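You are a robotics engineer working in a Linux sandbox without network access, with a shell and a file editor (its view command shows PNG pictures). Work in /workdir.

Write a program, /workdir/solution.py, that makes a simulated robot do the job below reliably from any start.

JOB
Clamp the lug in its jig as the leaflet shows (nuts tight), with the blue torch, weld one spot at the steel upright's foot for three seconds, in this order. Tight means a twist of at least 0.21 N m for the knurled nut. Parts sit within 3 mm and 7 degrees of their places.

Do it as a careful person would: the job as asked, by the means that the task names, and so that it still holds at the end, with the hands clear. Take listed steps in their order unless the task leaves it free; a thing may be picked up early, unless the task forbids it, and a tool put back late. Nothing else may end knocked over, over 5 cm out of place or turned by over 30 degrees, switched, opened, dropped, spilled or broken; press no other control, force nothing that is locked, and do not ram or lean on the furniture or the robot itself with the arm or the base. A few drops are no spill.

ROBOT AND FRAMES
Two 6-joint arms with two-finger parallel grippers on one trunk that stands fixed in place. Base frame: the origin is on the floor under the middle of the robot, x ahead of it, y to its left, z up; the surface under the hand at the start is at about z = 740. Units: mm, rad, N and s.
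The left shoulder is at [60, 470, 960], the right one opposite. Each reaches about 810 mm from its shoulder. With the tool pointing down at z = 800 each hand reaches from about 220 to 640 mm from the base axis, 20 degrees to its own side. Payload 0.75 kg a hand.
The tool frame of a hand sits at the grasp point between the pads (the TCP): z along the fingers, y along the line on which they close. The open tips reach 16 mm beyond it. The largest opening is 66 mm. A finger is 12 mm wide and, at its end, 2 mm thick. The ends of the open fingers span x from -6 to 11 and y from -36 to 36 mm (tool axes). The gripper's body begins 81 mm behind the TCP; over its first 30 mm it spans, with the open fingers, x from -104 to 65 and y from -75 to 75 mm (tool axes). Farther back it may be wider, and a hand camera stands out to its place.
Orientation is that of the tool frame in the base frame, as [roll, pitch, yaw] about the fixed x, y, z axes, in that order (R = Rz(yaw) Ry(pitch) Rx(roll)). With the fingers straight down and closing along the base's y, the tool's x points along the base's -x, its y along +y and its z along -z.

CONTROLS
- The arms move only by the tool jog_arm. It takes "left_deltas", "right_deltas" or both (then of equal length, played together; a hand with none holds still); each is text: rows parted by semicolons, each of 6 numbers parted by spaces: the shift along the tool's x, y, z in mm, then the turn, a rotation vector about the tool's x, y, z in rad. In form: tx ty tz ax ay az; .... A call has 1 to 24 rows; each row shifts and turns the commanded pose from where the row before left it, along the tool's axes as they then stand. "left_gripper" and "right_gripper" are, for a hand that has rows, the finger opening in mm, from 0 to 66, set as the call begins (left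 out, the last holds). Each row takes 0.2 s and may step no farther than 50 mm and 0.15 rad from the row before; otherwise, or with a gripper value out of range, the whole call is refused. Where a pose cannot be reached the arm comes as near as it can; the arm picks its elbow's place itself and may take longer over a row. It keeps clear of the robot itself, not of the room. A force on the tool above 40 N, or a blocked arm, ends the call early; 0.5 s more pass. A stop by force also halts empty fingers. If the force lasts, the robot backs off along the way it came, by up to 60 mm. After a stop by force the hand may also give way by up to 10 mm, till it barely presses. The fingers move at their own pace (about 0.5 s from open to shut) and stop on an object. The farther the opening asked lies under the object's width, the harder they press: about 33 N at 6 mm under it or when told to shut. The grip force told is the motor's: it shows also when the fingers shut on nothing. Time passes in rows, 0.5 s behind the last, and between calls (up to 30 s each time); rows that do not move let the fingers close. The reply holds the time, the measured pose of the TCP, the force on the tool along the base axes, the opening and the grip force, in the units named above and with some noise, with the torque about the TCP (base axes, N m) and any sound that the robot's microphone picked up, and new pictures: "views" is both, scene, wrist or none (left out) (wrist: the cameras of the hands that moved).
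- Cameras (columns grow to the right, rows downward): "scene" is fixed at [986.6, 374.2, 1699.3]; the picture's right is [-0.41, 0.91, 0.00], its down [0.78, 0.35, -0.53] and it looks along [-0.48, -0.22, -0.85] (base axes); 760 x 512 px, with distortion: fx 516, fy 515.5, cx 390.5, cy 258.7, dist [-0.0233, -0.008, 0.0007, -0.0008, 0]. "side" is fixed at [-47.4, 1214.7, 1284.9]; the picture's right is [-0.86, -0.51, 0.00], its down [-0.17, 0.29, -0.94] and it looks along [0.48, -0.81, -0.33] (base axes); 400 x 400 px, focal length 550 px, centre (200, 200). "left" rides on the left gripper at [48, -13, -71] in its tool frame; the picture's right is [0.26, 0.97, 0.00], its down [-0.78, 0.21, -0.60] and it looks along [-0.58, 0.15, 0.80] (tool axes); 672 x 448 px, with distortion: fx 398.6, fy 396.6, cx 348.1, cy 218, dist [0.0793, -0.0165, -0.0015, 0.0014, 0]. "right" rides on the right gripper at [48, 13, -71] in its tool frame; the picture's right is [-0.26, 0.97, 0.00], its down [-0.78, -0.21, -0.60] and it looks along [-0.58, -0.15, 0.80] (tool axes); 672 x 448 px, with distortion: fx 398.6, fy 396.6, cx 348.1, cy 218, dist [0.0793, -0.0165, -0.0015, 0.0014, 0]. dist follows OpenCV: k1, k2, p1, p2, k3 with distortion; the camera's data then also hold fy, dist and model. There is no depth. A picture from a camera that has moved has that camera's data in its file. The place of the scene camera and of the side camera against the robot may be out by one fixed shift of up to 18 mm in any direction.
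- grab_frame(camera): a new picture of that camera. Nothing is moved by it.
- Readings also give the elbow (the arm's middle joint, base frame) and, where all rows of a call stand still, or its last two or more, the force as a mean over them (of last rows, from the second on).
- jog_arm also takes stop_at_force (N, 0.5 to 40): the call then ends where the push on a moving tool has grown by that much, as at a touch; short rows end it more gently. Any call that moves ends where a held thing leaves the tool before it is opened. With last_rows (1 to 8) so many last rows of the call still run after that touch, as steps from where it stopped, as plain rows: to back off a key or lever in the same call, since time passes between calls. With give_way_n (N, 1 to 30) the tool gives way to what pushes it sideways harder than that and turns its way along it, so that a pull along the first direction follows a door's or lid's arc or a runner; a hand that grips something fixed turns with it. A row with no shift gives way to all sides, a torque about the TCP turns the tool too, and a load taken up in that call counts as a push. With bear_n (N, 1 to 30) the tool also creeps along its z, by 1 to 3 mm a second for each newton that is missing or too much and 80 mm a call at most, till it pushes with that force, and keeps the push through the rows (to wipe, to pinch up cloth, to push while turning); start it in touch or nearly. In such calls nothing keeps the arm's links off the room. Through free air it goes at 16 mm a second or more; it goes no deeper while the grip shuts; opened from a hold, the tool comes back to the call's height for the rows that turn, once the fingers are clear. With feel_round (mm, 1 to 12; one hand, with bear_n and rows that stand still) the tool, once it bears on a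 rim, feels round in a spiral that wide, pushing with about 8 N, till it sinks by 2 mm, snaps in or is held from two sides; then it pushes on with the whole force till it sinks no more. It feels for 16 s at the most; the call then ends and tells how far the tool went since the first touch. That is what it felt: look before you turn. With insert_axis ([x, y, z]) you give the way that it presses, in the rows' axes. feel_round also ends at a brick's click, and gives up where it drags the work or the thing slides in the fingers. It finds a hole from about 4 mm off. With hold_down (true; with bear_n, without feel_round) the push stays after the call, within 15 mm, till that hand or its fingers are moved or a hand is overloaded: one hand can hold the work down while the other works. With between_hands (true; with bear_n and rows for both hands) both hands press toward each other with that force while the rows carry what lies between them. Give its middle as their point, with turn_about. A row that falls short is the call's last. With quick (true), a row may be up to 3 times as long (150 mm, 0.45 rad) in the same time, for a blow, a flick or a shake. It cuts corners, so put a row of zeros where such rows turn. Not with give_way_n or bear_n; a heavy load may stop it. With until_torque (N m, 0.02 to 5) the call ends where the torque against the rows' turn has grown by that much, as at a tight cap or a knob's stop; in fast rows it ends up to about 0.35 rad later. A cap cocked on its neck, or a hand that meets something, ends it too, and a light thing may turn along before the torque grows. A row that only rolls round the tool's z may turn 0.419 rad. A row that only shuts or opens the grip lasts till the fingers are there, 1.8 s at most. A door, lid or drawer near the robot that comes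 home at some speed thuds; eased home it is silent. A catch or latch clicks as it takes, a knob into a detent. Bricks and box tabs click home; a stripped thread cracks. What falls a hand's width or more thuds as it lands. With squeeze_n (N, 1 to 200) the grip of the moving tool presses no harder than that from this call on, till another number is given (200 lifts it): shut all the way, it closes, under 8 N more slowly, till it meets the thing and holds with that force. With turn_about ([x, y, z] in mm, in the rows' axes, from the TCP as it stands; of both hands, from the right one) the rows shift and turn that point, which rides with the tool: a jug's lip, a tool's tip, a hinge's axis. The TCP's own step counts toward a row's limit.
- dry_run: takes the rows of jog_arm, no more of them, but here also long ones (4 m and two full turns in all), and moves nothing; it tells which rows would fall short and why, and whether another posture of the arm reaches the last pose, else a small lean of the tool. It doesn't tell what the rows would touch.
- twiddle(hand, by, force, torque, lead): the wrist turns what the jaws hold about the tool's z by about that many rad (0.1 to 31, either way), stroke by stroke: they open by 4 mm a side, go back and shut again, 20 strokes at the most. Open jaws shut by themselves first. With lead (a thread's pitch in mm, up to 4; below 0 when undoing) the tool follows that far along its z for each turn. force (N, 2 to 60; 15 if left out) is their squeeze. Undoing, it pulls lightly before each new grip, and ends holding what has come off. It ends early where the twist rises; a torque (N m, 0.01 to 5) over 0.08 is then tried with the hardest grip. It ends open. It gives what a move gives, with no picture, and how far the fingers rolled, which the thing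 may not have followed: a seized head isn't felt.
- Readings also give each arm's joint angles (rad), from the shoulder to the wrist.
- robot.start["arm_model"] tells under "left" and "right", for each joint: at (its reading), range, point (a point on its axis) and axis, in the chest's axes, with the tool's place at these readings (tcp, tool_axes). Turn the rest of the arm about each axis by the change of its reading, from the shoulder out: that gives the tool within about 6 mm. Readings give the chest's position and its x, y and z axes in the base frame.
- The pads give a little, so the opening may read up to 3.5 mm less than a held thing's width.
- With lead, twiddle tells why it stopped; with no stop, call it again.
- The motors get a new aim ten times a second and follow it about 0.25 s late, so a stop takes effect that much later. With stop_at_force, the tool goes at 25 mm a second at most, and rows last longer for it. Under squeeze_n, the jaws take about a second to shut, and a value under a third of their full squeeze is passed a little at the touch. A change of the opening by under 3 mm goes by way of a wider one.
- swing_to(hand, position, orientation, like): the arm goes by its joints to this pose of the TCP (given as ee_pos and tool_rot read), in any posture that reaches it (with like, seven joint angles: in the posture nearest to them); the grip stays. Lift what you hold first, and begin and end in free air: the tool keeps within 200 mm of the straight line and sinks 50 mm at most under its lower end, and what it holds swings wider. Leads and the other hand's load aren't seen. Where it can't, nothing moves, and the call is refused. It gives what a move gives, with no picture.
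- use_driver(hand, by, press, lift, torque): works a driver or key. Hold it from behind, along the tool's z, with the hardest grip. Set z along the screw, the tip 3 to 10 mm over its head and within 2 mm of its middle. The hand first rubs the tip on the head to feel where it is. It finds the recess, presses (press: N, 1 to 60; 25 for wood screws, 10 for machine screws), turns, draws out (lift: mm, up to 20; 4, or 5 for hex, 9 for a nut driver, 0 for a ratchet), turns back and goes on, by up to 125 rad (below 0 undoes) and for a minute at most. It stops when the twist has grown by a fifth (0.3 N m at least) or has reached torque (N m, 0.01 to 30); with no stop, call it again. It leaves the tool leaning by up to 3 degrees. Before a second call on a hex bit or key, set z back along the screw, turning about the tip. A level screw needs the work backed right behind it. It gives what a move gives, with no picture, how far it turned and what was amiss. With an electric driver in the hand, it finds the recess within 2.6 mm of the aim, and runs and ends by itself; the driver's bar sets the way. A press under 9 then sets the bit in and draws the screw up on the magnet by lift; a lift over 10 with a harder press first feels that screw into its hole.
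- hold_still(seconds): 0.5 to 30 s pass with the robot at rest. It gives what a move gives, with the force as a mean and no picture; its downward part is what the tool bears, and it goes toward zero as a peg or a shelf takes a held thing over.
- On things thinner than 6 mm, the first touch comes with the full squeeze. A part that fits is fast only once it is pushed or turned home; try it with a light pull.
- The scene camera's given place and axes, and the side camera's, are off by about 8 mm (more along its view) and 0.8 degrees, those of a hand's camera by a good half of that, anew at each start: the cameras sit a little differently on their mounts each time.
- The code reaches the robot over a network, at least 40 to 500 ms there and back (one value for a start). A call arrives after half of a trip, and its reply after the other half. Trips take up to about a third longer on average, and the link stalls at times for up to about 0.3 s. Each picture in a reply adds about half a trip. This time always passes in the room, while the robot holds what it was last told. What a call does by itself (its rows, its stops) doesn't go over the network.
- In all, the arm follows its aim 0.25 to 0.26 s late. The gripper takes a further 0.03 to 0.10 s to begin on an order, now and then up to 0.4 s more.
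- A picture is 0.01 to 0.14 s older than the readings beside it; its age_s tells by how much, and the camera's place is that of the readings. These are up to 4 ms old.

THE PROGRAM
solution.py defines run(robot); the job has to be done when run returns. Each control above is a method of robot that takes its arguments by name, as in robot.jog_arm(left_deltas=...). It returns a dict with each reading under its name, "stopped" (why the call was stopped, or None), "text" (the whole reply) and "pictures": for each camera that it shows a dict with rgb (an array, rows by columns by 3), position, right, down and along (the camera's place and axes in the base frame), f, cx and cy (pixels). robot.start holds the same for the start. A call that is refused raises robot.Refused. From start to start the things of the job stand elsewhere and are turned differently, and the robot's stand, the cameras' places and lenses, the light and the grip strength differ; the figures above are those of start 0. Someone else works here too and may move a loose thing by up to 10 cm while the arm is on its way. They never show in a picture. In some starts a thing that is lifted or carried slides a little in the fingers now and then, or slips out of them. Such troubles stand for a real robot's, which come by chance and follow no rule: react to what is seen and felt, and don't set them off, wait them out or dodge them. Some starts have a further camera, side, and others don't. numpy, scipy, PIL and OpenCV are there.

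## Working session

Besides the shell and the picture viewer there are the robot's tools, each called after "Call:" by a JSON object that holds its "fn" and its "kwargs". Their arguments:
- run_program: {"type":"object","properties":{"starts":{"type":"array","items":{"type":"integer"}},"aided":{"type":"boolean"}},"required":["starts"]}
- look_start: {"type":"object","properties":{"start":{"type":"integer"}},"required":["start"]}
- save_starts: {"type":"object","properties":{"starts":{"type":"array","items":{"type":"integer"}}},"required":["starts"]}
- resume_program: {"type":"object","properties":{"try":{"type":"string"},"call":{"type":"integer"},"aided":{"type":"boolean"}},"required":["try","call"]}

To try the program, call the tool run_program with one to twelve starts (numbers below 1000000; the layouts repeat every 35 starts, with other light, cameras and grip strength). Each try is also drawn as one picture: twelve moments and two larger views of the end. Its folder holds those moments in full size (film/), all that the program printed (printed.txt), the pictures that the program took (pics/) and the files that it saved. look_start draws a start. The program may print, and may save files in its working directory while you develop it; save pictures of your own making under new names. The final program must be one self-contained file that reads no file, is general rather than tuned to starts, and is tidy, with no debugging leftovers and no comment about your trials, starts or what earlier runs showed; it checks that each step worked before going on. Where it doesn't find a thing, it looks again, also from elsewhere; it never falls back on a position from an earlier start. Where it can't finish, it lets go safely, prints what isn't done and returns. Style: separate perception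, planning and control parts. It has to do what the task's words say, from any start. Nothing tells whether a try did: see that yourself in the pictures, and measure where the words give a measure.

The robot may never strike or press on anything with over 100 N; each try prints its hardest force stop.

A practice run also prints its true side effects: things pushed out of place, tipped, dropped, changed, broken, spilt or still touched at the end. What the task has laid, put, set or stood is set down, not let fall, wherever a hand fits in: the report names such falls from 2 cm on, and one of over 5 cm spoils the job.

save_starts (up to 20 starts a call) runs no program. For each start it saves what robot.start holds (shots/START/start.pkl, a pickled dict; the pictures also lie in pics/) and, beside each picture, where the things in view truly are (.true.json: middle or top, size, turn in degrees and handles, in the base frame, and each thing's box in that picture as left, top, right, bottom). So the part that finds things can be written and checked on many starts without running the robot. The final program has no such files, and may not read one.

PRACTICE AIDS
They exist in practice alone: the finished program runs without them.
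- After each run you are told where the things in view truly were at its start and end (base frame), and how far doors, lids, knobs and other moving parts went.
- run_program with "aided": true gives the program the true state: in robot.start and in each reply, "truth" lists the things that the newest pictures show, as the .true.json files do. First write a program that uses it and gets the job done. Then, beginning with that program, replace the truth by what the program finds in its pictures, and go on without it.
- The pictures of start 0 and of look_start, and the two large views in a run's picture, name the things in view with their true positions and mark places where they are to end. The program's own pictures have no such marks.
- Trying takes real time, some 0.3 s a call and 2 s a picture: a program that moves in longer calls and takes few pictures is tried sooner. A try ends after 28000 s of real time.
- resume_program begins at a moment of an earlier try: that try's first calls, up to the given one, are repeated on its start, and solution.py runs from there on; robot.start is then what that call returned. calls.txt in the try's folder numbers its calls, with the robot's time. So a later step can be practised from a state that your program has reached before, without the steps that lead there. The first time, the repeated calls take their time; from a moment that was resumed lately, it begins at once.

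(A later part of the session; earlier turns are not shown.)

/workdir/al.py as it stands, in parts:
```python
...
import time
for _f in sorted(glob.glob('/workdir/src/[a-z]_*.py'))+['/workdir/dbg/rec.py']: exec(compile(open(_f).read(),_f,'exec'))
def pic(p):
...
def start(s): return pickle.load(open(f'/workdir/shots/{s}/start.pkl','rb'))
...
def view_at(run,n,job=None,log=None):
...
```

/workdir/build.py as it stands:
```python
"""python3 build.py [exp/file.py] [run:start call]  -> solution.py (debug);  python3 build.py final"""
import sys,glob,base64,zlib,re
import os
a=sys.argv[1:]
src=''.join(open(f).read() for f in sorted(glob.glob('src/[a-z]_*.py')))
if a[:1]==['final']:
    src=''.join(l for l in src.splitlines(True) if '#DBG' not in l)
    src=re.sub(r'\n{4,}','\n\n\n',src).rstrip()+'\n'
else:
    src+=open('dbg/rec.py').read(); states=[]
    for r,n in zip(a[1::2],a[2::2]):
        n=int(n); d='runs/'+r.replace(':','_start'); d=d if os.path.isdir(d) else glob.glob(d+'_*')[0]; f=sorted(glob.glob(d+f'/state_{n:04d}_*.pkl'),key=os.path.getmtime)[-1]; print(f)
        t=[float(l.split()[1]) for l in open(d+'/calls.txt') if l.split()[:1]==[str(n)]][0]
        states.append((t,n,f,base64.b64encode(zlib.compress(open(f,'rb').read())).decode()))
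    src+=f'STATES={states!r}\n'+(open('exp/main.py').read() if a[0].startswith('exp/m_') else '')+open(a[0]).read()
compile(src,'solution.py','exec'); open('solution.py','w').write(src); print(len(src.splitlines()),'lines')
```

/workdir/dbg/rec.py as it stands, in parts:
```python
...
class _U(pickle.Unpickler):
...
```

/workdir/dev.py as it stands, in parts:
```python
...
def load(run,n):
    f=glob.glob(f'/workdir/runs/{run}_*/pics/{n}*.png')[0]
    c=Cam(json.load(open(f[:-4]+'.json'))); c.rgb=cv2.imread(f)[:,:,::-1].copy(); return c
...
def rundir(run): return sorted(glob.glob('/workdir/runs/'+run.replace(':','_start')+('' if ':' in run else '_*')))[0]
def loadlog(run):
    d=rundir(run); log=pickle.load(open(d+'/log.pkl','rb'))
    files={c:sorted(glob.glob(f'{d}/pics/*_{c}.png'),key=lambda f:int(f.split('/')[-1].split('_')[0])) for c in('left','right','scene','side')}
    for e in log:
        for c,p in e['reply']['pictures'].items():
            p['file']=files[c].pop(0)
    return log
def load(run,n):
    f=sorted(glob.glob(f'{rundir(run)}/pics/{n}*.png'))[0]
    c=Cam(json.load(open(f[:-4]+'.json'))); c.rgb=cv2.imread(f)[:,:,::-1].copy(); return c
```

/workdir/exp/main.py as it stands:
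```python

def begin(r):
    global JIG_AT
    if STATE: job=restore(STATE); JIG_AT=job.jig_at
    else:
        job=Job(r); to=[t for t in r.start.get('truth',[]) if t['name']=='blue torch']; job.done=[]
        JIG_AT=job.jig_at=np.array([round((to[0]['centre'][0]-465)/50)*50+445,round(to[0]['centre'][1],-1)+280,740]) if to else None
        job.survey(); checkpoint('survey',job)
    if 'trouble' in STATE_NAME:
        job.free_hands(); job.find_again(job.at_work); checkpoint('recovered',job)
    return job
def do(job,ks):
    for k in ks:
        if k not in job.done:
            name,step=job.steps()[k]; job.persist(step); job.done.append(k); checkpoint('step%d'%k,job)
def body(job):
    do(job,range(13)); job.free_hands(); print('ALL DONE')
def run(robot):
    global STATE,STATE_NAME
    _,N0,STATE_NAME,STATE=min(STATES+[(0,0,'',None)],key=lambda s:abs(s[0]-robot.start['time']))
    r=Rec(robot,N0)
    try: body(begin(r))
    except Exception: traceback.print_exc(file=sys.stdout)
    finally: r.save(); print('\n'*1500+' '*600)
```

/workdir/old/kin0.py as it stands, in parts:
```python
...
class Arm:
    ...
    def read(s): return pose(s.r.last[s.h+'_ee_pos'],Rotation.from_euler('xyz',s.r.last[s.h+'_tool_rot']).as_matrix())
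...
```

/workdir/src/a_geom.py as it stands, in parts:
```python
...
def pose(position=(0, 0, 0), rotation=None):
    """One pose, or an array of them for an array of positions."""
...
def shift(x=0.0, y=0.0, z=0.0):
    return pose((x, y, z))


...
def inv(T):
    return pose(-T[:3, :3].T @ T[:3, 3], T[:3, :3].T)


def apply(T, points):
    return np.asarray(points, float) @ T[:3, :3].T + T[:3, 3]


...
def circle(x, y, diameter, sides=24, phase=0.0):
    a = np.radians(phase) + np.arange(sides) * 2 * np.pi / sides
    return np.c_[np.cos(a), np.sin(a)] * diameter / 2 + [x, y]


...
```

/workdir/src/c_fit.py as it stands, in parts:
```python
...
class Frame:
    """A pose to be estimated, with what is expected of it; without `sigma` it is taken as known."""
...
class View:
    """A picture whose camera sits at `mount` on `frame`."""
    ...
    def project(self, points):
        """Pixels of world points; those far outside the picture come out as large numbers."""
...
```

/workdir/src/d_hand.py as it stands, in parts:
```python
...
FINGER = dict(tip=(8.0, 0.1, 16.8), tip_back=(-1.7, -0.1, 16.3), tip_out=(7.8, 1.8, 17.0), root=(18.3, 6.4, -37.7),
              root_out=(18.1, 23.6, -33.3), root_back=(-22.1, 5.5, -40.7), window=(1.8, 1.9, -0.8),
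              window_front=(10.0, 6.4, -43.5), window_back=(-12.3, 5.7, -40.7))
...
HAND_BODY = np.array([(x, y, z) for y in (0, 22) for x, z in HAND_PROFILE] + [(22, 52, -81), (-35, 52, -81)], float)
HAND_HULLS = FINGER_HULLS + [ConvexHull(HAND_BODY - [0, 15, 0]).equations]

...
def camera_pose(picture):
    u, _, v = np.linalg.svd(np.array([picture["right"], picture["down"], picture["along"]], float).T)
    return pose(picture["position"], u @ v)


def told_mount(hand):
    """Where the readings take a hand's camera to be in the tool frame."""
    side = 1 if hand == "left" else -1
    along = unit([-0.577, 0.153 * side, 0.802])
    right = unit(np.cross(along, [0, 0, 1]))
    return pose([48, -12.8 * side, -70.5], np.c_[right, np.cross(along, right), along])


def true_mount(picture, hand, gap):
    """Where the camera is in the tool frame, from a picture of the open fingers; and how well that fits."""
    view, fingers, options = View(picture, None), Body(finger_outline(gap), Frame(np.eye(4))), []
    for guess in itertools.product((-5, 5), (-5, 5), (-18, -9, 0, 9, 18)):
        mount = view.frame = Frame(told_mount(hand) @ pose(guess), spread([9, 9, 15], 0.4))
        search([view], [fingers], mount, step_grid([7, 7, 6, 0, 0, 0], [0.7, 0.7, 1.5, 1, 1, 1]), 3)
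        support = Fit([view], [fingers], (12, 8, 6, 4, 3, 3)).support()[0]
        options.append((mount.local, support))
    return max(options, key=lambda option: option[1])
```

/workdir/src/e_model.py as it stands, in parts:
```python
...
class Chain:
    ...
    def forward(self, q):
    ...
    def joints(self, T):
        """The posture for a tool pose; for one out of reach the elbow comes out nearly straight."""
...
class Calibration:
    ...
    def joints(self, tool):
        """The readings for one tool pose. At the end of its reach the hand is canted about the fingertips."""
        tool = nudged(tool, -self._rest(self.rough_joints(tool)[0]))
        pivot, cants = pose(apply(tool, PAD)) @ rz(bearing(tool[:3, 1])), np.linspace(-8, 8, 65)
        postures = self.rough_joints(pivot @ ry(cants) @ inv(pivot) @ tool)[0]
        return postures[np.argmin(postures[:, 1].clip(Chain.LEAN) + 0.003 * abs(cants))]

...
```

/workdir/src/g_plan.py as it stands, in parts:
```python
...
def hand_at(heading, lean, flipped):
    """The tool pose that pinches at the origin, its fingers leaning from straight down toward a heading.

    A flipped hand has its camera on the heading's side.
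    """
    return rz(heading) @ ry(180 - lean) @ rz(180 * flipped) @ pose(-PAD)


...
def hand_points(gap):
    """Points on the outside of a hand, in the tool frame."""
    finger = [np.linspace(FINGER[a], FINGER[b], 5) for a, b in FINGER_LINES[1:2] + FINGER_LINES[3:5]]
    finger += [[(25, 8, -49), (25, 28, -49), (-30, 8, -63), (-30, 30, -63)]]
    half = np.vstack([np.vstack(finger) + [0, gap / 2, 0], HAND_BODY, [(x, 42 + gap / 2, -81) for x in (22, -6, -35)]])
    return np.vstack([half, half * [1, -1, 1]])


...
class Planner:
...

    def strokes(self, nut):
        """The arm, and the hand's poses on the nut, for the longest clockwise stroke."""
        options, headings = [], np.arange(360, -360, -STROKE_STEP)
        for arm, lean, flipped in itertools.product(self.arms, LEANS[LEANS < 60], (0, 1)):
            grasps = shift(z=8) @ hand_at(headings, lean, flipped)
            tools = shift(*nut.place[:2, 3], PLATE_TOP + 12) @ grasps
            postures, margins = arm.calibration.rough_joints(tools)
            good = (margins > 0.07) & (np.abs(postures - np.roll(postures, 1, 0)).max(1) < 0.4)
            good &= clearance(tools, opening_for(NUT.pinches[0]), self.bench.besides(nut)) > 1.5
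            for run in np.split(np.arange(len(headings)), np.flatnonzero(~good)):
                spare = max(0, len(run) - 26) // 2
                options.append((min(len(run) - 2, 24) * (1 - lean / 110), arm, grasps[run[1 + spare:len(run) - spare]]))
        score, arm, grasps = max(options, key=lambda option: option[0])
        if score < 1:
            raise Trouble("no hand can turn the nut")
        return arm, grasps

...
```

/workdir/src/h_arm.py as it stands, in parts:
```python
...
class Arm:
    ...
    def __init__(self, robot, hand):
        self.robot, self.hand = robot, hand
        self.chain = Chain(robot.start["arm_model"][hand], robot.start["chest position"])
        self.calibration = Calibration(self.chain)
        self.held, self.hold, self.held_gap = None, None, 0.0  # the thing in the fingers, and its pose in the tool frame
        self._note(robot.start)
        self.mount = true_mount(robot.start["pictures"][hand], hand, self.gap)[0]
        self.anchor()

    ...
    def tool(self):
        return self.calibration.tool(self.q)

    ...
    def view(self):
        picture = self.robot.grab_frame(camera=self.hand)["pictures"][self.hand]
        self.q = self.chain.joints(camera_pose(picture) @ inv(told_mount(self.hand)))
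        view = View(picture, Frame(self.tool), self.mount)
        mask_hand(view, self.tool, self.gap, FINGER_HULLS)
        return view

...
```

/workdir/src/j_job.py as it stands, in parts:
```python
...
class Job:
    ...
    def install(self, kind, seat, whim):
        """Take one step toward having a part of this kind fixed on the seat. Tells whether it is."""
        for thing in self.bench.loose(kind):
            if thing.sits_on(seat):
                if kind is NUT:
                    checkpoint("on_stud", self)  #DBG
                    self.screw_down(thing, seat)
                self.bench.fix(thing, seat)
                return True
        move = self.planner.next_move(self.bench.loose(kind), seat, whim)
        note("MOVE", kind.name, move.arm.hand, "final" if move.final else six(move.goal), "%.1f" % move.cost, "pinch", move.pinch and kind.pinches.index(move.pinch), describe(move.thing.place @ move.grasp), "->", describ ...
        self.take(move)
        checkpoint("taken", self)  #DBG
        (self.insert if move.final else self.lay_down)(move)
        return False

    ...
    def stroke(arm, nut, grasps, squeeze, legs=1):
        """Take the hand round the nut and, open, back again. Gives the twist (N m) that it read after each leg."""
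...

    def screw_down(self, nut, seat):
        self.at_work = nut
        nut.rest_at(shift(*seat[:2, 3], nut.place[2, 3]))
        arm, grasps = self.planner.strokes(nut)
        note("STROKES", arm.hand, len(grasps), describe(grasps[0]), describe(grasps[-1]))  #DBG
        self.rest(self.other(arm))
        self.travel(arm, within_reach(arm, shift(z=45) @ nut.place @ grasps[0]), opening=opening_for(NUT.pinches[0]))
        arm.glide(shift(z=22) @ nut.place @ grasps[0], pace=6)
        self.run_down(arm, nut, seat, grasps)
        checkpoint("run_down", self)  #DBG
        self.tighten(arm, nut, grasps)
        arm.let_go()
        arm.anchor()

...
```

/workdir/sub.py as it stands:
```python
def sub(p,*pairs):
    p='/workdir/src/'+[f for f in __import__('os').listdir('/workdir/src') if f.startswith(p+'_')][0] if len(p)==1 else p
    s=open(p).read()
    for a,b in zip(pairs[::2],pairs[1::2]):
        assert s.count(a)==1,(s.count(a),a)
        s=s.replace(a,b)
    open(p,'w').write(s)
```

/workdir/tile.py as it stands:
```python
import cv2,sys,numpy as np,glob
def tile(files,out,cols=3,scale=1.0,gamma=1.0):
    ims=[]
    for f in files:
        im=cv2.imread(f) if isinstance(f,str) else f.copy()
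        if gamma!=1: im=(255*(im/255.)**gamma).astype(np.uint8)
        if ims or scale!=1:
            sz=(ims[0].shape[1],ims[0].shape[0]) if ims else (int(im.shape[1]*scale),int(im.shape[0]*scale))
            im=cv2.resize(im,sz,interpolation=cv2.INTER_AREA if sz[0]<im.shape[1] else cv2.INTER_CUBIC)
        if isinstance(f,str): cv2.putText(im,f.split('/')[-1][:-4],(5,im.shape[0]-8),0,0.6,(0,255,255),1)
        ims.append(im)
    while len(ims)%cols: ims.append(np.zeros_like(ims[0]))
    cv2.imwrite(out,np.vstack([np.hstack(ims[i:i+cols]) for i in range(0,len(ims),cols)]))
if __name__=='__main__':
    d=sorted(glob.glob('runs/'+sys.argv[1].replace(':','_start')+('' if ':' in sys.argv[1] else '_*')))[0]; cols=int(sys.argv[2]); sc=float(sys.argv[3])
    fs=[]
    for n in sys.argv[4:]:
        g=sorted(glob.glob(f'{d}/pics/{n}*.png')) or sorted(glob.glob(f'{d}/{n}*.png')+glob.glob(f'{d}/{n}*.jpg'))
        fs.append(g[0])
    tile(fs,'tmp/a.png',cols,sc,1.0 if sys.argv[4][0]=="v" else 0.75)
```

View /workdir/tmp/a.png

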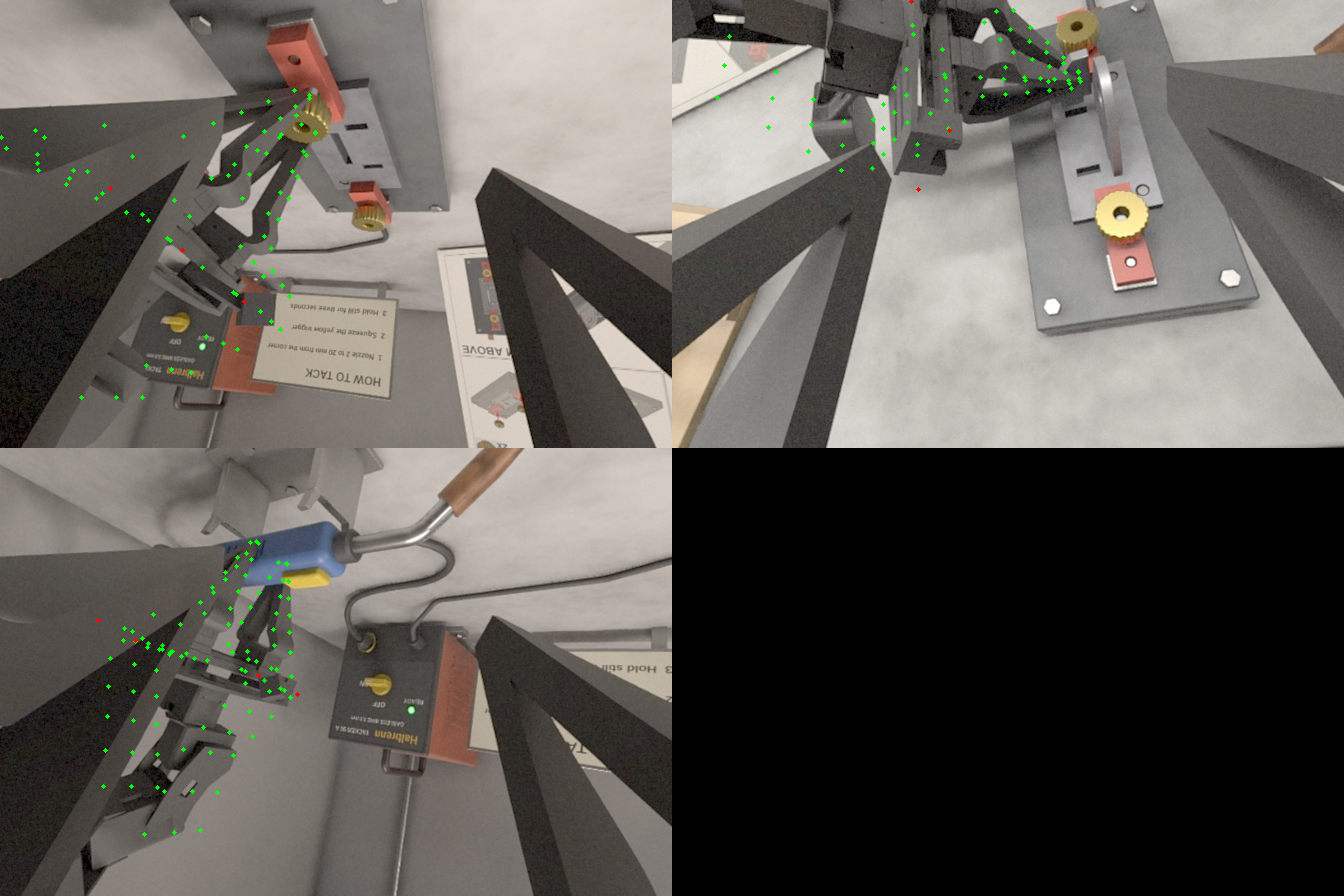

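```bash
cd /workdir; cat > tmp/x.py <<'E'
from al import *
from al import _U
ims=[]; cand=[]
for run in ('035:1134','035:1152','035:1132','035:1140','035:1141','035:1135','035:1136'):
  log=loadlog(run); job=_U(open(sorted(glob.glob(rundir(run)+'/state_*'))[-1],'rb')).load(); r=None; last=-99
  for e in log:
    if 'left_ee_pos' in e['reply']: r=e['reply']
    if e['n'] and e['reply']['pictures']:
        (h,p),=e['reply']['pictures'].items(); o='left' if h=='right' else 'right'
        a=job.arms[o=='right']; T=a.calibration.tool(a.chain.joints(pose(r[o+'_ee_pos'],Rotation.from_euler('xyz',r[o+'_tool_rot']).as_matrix())))
        b=job.arms[h=='right']; C=b.calibration.tool(b.chain.joints(camera_pose(p)@inv(told_mount(h))))@b.mount
        cc=apply(inv(T),C[:3,3]); c=apply(inv(C)@T,np.array([0,75*np.sign(cc[1]),-90.])); 
        if 0<c[2]<260 and abs(c[0]/c[2])<.3 and -.45<c[1]/c[2]<.4 and r[o+'_finger_gap']<60 and e['n']>last+60: cand.append((run,job,log,e['n'],T,r[o+'_finger_gap'],c,cc)); last=e['n']; print(run,e['n'],c,cc)
for run,job,log,n,T,gap,c,cc in cand[:8]:
    v=view_at(run,n,job,log); im=(255*(v.rgb[:,:,::-1]/255.)**.5).astype(np.uint8).copy(); im=cv2.resize(im,None,fx=2,fy=2)
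    for q in v.project(apply(T,np.array([(x,y*np.sign(cc[1]),z) for x in(20,-20.) for y in(75,) for z in(-76,-100)]))): cv2.circle(im,(int(2*q[0]),int(2*q[1])),2,(0,0,255),-1)
    u,w=(2*v.project(apply(T,np.array([[0,70*np.sign(cc[1]),-90.]])))[0]).astype(int); im=cv2.copyMakeBorder(im,200,200,200,200,0); ims.append(im[w+20:w+380,u+20:u+380])
while len(ims)<8: ims.append(ims[0]*0)
cv2.imwrite('tmp/a.png',np.vstack([np.hstack(ims[:4]),np.hstack(ims[4:])]))
E
python3 - < tmp/x.py
```

```text
035:1134 903 [-55.98 -32.85 187.4 ] [ 161.84  185.38 -120.92]
035:1152 978 [-54.39 -26.48 195.29] [ 166.81  186.19 -130.08]
035:1132 874 [-54.79 -26.76 198.05] [ 170.15  187.18 -127.51]
035:1141 193 [ 38.9   18.64 131.3 ] [-22.05 211.21 -97.85]
035:1136 97 [-39.03  14.95 130.11] [ -19.66 -210.02  -97.71]
```

View /workdir/tmp/a.png

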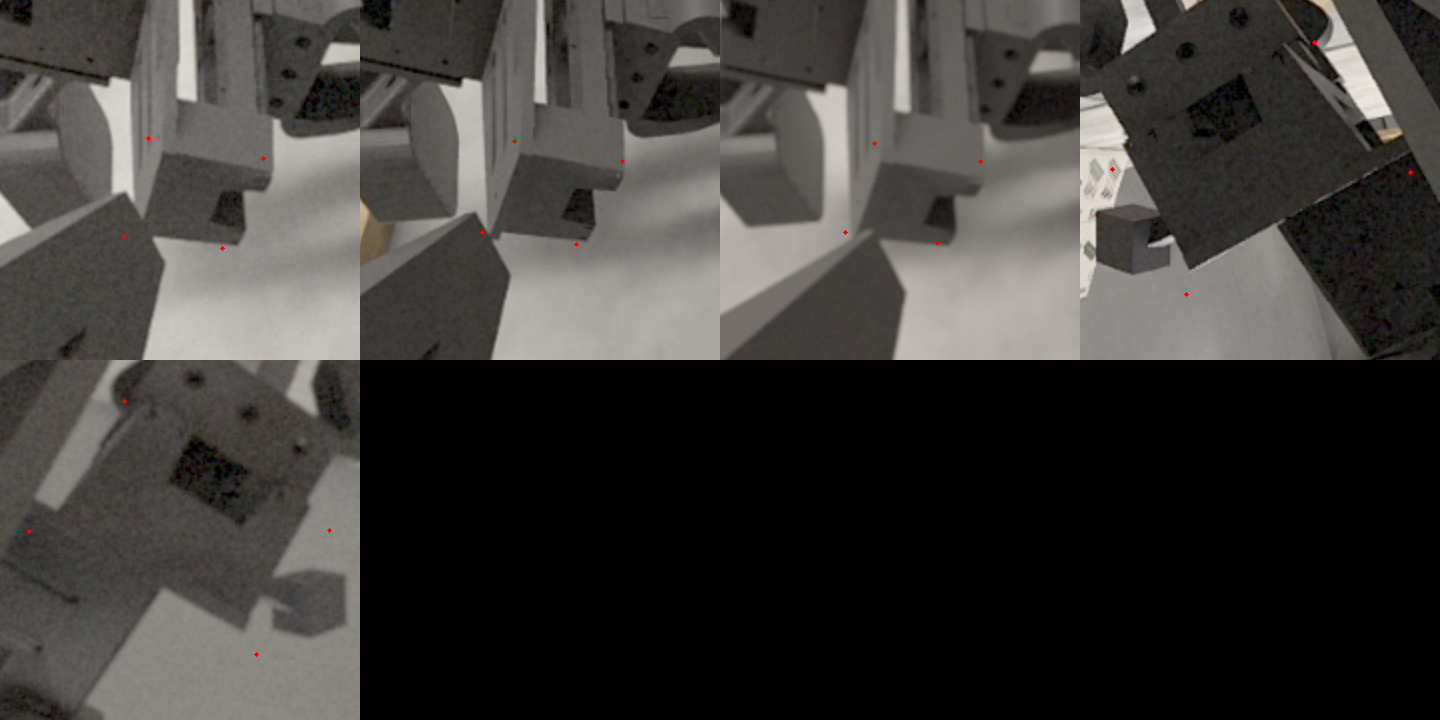

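```bash
cd /workdir; cp -r src src_bak_035; cat > tmp/x.py <<'E'
from sub import sub
sub('g','''HAND_BODY, [(x, 42 + gap / 2, -81) for x in (22, -6, -35)]])''','''HAND_BODY, RAIL_END])''',
'''    def strokes(self, nut):
        """The arm, and the hand's poses on the nut, for the longest clockwise stroke."""''','''    def strokes(self, nut, whim):
        """The arm, and the hand's poses on the nut, for the longest clockwise stroke; higher up with a `whim`."""''',
'''grasps = shift(z=8) @ hand_at(headings''','''grasps = shift(z=min(12, 8.5 + 5 * whim)) @ hand_at(headings''')
sub('d','''HAND_HULLS = FINGER''','''RAIL_END = [(x, 75, z) for x in (19, 0, -19) for z in (-75, -98)]
HAND_HULLS = FINGER''')
s=open('src/d_hand.py').read(); i=s.index('def told_mount'); j=s.index('def true_mount'); told=s[i:j]
s=s[:i]+s[j:]
s=s.replace('def true_mount(picture, hand, gap):','def true_mount(picture, tool, gap):').replace('''from a picture of the open fingers; and how well that fits."""''','''from a picture of the open fingers and the tool's pose as it was read."""''').replace('Frame(told_mount(hand) @ pose(guess)','Frame(inv(tool) @ camera_pose(picture) @ pose(guess)').replace('''key=lambda option: option[1])''','''key=lambda option: option[1])[0]''')
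open('src/d_hand.py','w').write(s); open('dbg/rec.py','a').write(told)
sub('h','''true_mount(robot.start["pictures"][hand], hand, self.gap)[0]''','''true_mount(robot.start["pictures"][hand], self.chain.forward(self.q), self.gap)''',
'''        picture = self.robot.grab_frame(camera=self.hand)["pictures"][self.hand]
        self.q = self.chain.joints(camera_pose(picture) @ inv(told_mount(self.hand)))
        view = View(picture, Frame(self.tool), self.mount)
''','''        view = View(self.robot.grab_frame(camera=self.hand)["pictures"][self.hand], Frame(self.tool), self.mount)
''')
sub('j','self.screw_down(thing, seat)','self.screw_down(thing, seat, whim)','def screw_down(self, nut, seat):','def screw_down(self, nut, seat, whim):','self.planner.strokes(nut)','self.planner.strokes(nut, whim)')
E
python3 - < tmp/x.py; ls; ls tmp/*.png | head -50; ls *.png notes* 2>/dev/null
```

```text
al.py
ba.py
build.py
dbg
dev.py
dg
exp
old
pics
pr
runs
shots
shp.py
solution.py
src
src_bak_028
src_bak_035
start0
sub.py
tile.py
tmp
viz.py
tmp/a.png
tmp/b.png
tmp/sc0.png
tmp/sc1.png
tmp/sc2.png
```

```bash
cd /workdir; ls runs | head -12; ls runs/001*/ runs/002*/ | head -60
```

```text
003_start9
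004_start0
005_start17
005_start25
006_start17
007_start17
008_start17
009_start10
009_start2
009_start6
009_start9
010_start17ls: cannot access 'runs/001*/': No such file or directory
ls: cannot access 'runs/002*/': No such file or directory
```

```bash
cd /workdir; ls pics old | head -30; cat > tmp/x.py <<'E'
from al import *
c=[]
for f in glob.glob('runs/*/log.pkl'):
    try: log=pickle.load(open(f,'rb'))
    except: continue
    for e in log:
        lf=[t for t in e['reply'].get('truth',[]) if t['name']=='leaflet']
        for h,p in e['reply'].get('pictures',{}).items():
            if lf and 'file' in p and os.path.exists(p['file']):
                x=apply(inv(camera_pose(p)),np.array(lf[0]['centre'],float))
                if x[2]>150 and abs(x[0]/x[2])<.35 and -.35<x[1]/x[2]<.2 and h!='scene' and h!='side': c.append((x[2],p['file'],x))
c.sort(key=lambda x:x[0]); print(len(c))
for x in c[:12]: print(x)
E
python3 - < tmp/x.py
```

```text
old:
kin0.py
src1
src_017

pics:Traceback (most recent call last):
  File "<stdin>", line 7, in <module>
KeyError: 'reply'
```

```bash
cd /workdir; sed -i "s/    for e in log:/    for e in [e for e in log if 'reply' in e]:/" tmp/x.py; python3 - < tmp/x.py
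```

```text
0
```

```bash
cd /workdir; sed -i "s/abs(x\[0\]\/x\[2\])<.35 and -.35<x\[1\]\/x\[2\]<.2/abs(x[0]\/x[2])<.75 and -.5<x[1]\/x[2]<.5/; s/key=lambda x:x\[0\]/key=lambda x:np.hypot(*x[2][:2])\/x[0]/" tmp/x.py; python3 - < tmp/x.py
```

```text
0
```

```bash
cd /workdir; cat > tmp/x.py <<'E'
from al import *
c=[]
for f in glob.glob('runs/*/pics/*.json'):
    if 'true' in f or 'scene' in f or 'side' in f: continue
    p=json.load(open(f))
    try: x=apply(inv(camera_pose(p)),np.array([843,163,873.]))
    except Exception as e: print(f,p.keys()); break
    if x[2]>150 and abs(x[0]/x[2])<.4 and -.4<x[1]/x[2]<.1: c.append((x[2],f,x))
c.sort(key=lambda x:x[0]); print(len(c))
for x in c[:22]: print(x)
E
python3 - < tmp/x.py
```

```text
46
(np.float64(343.1792758487851), 'runs/030_start32/pics/350_left.json', array([132.06,  23.39, 343.18]))
(np.float64(344.0678702623045), 'runs/030_start32/pics/378_left.json', array([137.6 ,  16.77, 344.07]))
(np.float64(344.63174278474787), 'runs/030_start32/pics/381_left.json', array([135.03,  27.97, 344.63]))
(np.float64(344.63535320648236), 'runs/030_start32/pics/322_left.json', array([135.07,  13.89, 344.64]))
(np.float64(344.72584828857566), 'runs/030_start32/pics/328_left.json', array([133.43,  30.97, 344.73]))
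(np.float64(344.9853727597515), 'runs/030_start32/pics/303_left.json', array([132.58,  24.86, 344.99]))
(np.float64(345.0201212801718), 'runs/030_start32/pics/356_left.json', array([134.37,  32.11, 345.02]))
(np.float64(345.5158309885236), 'runs/030_start32/pics/353_left.json', array([133.66,  29.67, 345.52]))
(np.float64(345.6332104796779), 'runs/030_start32/pics/325_left.json', array([134.16,  26.83, 345.63]))
(np.float64(346.5480034741764), 'runs/030_start32/pics/306_left.json', array([129.33,  30.18, 346.55]))
(np.float64(346.96465202625984), 'runs/030_start32/pics/300_left.json', array([127.37,  18.89, 346.96]))
(np.float64(348.45797415417906), 'runs/030_start32/pics/287_left.json', array([126.68,  21.87, 348.46]))
(np.float64(355.327173363828), 'runs/030_start32/pics/284_left.json', array([110.98,  15.23, 355.33]))
(np.float64(355.5383389340931), 'runs/030_start32/pics/256_left.json', array([102.68,  25.57, 355.54]))
(np.float64(355.74950339670556), 'runs/030_start32/pics/259_left.json', array([103.77,  29.59, 355.75]))
(np.float64(357.57572727635863), 'runs/030_start32/pics/262_left.json', array([105.41,  34.08, 357.58]))
(np.float64(377.8520488745893), 'runs/034_start1095/pics/137_left.json', array([-85.65,  23.06, 377.85]))
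(np.float64(388.1468273190721), 'runs/033_start1079/pics/390_left.json', array([-116.74,   13.53,  388.15]))
(np.float64(640.1418510947407), 'runs/021_start4/pics/366_right.json', array([-252.46, -155.31,  640.14]))
(np.float64(644.9786598941412), 'runs/021_start4/pics/364_right.json', array([-249.73, -141.1 ,  644.98]))
(np.float64(647.7017704260782), 'runs/021_start4/pics/348_right.json', array([-241.87, -109.67,  647.7 ]))
(np.float64(648.8688336588406), 'runs/021_start4/pics/362_right.json', array([-245.83, -130.06,  648.87]))
```

```bash
cd /workdir; python3 - <<'E'
import cv2,numpy as np
ims=[cv2.imread(f)[::-1,::-1] for f in ('runs/030_start32/pics/256_left.png','runs/034_start1095/pics/137_left.png','runs/033_start1079/pics/390_left.png','runs/030_start32/pics/350_left.png')]
cv2.imwrite('tmp/a.png',np.vstack([np.hstack(ims[:2]),np.hstack(ims[2:])]))
E
```

```text
(no output)
```

View /workdir/tmp/a.png

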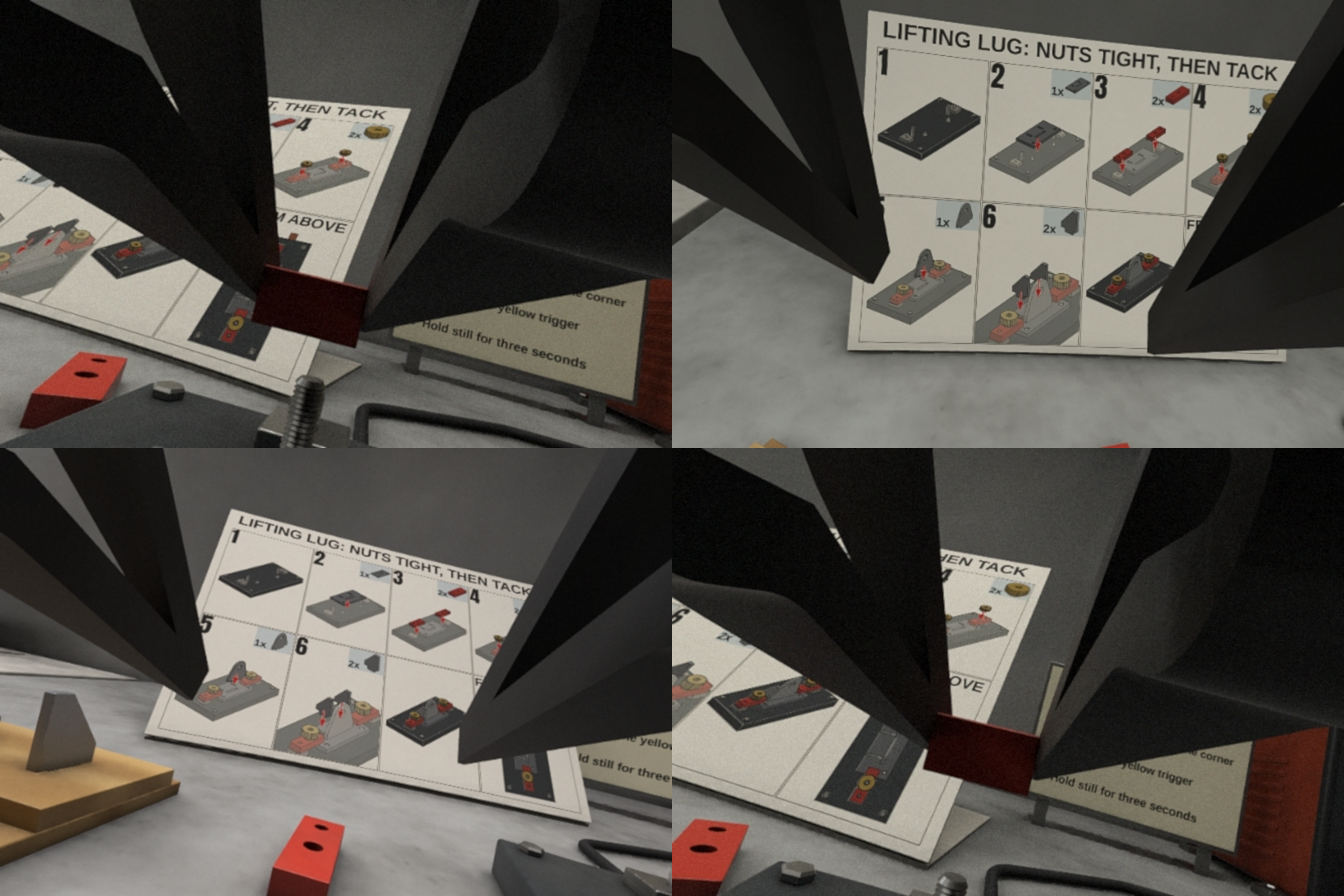

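```bash
cd /workdir; cat tmp/plan.py; cat tmp/w2.py; (N='[9,12,14,29,32,2,8]' python3 - < tmp/plan.py > tmp/p1.txt 2>&1 &) ; N='[13,16,31,20,0,4]' python3 - < tmp/plan.py; sleep 45; cat tmp/p1.txt
```

```text
from al import *
import os
for n in eval(os.environ.get('N','range(35)')):
    b,P,J=fake(n); t0=time.time(); out=[]
    for kind,seat in LEAFLET:
        try:
            for att in range(4):
                m=P.next_move(b.loose(kind),seat,0); T=m.goal@m.grasp; h=''
                if m.final:
                    m.arm.held=m.thing; h='' if P.viewpoint(P.arms[m.arm is P.arms[0]],m.arm,[T,shift(z=kind.entry+25)@T,backed(T,35)],Thing(kind,Frame(shift(z=kind.entry)@m.goal))) is not None else '?'; m.arm.held=None
                out.append('%s%s%s%.0f%s:%.2f%s%s'%(kind.name[0],kind.pinches.index(m.pinch) or '' if m.pinch else '',m.arm.hand[0].upper(),np.degrees(np.arccos(np.clip(-T[2,2],-1,1))),'f' if T[2,0]>0.01 else '',min(.99,m.arm.calibration.margin(T,m.thing.place@m.grasp)),h,' ' if m.final else ">" if m.pinch else "~")); m.thing.rest_at(m.goal)
                if m.final: b.fixed.append(m.thing); break
            if kind is NUT: a,g=P.strokes(m.thing); out.append('(%s%.0f/%d) '%(a.hand[0].upper(),np.degrees(np.arccos(np.clip(-g[0][2,2],-1,1))),6*len(g)-6))
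        except Trouble as e: out.append('FAIL-'+kind.name+' ')
    try: m,s=P.weld(b.loose(TORCH)[0]); out.append('w%.2f'%m.cost)
    except Trouble: out.append('FAIL-weld')
    print(n,J[:2],''.join(out).replace(':0.',':'),'%.0fs'%(time.time()-t0),flush=True)
from al import *
for n in (34,15,2,0,3,14,19):
    b,P,J=fake(n); torch,=b.loose(TORCH)
    b.things=[b.jig]+[Thing(k,Frame(s)) for k,s in LEAFLET]+b.loose(STAND)
    t=time.time(); m,sq=P.weld(torch); print(n,J,'%.2f'%m.cost,m.arm.hand,ypr(m.goal),(m.goal@NOZZLE)[:3,2],describe(m.grasp),sq[:3,:3].T.ravel(),'%.1fs'%(time.time()-t))
    for piv in (0,10,25,-10):
        arm=m.arm; arm.held=torch; arm.hold=inv(m.grasp)@m.pinch.frame@ry(piv)@inv(m.pinch.frame); torch.rest_at(m.goal@m.grasp@arm.hold)
        try: t=time.time(); m2,sq=P.weld(torch); print('    ',piv,ypr(torch.place),'%.2f'%m2.cost,ypr(m2.goal),sq[:3,1:3].T.ravel(),'%.1fs'%(time.time()-t))
        except Trouble as e: print(piv,e)
Traceback (most recent call last):
  File "<stdin>", line 13, in <module>
TypeError: Planner.strokes() missing 1 required positional argument: 'whim'Traceback (most recent call last):
  File "<stdin>", line 13, in <module>
TypeError: Planner.strokes() missing 1 required positional argument: 'whim'
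```

```bash
cd /workdir; sed -i 's/P.strokes(m.thing)/P.strokes(m.thing,0)/' tmp/plan.py; N='[9,12,14,29,32,2,8]' python3 - < tmp/plan.py > tmp/p1.txt 2>&1 & cd /workdir; N='[13,16,31,20,0,4,19]' python3 - < tmp/plan.py; wait; cat tmp/p1.txt
```

```text
13 [445. -80.] pL20f:30>pR20f:30 cR28f:35 c4L45:03 nR28f:31 (R10/144) nR35f:32 (R0/150) uL55f:04 gL35:12 gL20:12 w0.84 25s
16 [445. -80.] pL20f:37>pR20f:36 c1R28f:25 cL41f:12~cL28f:12 nR28f:37 (R10/144) nR35f:47 (R0/150) uL20f:27>uR35f:30 gL20f:33>gL49f:20 gL20f:42>gL41f:31 w0.84 46s
31 [445. -80.] pL20f:32>pR20f:36 cL20f:34>cR28f:36 c1L41f:25>cR20f:35 nR28f:37 (R10/144) nR35f:47 (R0/150) uL20f:27>uR35f:39 gL45f:31>gL49f:20 gL20:12 w0.84 47s
20 [445.  20.] pL35f:36 c1L35f:26 cL20f:37 nR35f:30 (L28/108) nR28f:36 (L0/144) uL49f:33 gL35f:31>gL35f:41 gL45f:34>gL35f:41 w0.26 27s
0 [495.  20.] pL35f:27 c2L35f:15 cL28f:38 nR41f:19 (L35/78) nR28f:41 (L0/150) uL28f:31 gL20f:15 gL10f:25 w0.27 15s
4 [495. -30.] pL45f:11 c4L10:21>c2R35f:19 c4L41f:09 nR35f:28 (R41/96) nR35f:37 (R0/150) uL45f:13 gL49f:32>gL49f:16 gL28:19 w0.55 35s
19 [545. -80.] pL20f:18>pR35f:23 c2R35:19 cL20f:23>cR28f:24 nR41f:26 (R41/84) nR20f:28 (R0/150) uL28f:31>uR35f:31 FAIL-gusset gL35f:37>gL62:01 w1.28 119s
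9 [545.  20.] pL41f:17 cL20f:37>c2L55:04 cL20f:27 nL45f:12 (L45/54) nR28f:31 (L20/144) uL55f:27 gL20f:33>gL49f:08 gL20f:15 w0.46 35s
12 [545.  20.] pL41f:17 cL20f:40>c2L55:04 cL28f:33 nR55:06 (L45/54) nR28f:34 (L20/144) uL49f:18 gL28f:31>gL49f:08 gL20f:36>gL41f:27 w0.46 56s
14 [545.  20.] pL41f:17 cL20f:31>c2L55:04 cL20f:22 nL45f:11 (L45/54) nR28f:34 (L20/144) uL49f:13 gL20f:31>gL49f:08 gL28f:19 w0.46 33s
29 [545.  20.] pL41f:17 c2L49:02 cL28f:29 nR55:06 (L45/54) nR28f:28 (L20/144) uL0:41>uL49f:27 gL20f:29>gL49f:08 gL0:33>gL41f:27 w0.46 31s
32 [545.  20.] pL41f:17 cL20f:37>c2L55:04 cL41f:06~cL28f:27>cL28f:33 nR55:06 (L45/54) nR28f:34 (L20/144) uL35f:06 gL10:39>gL49f:08 gL10:39>gL41f:27 w0.46 64s
2 [445. -80.] pL10f:45>pR20f:32 cL20f:41>cR28f:34 cL28f:12 nR28f:37 (R10/144) nR35f:39 (R0/150) uL28f:29>uR35f:33 gL28f:42>gL49f:20 gL28f:30>gL41f:31 w0.84 43s
8 [445. -80.] pL20f:35>pR20f:33 c4R28f:30 c3L28:16 nR28f:37 (R10/144) nR35f:35 (R0/150) uL55f:04 gL35f:37>gL49f:20 gL45f:33>gL41f:31 w0.84 34s
```

```bash
cd /workdir; python3 build.py exp/main.py; python3 -c "print([1155+k for k in (0,3,7,10,11,22,23,25,26,27,28,31)], 1155%35)"
```

```text
2332 lines
[1155, 1158, 1162, 1165, 1166, 1177, 1178, 1180, 1181, 1182, 1183, 1186] 0
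```

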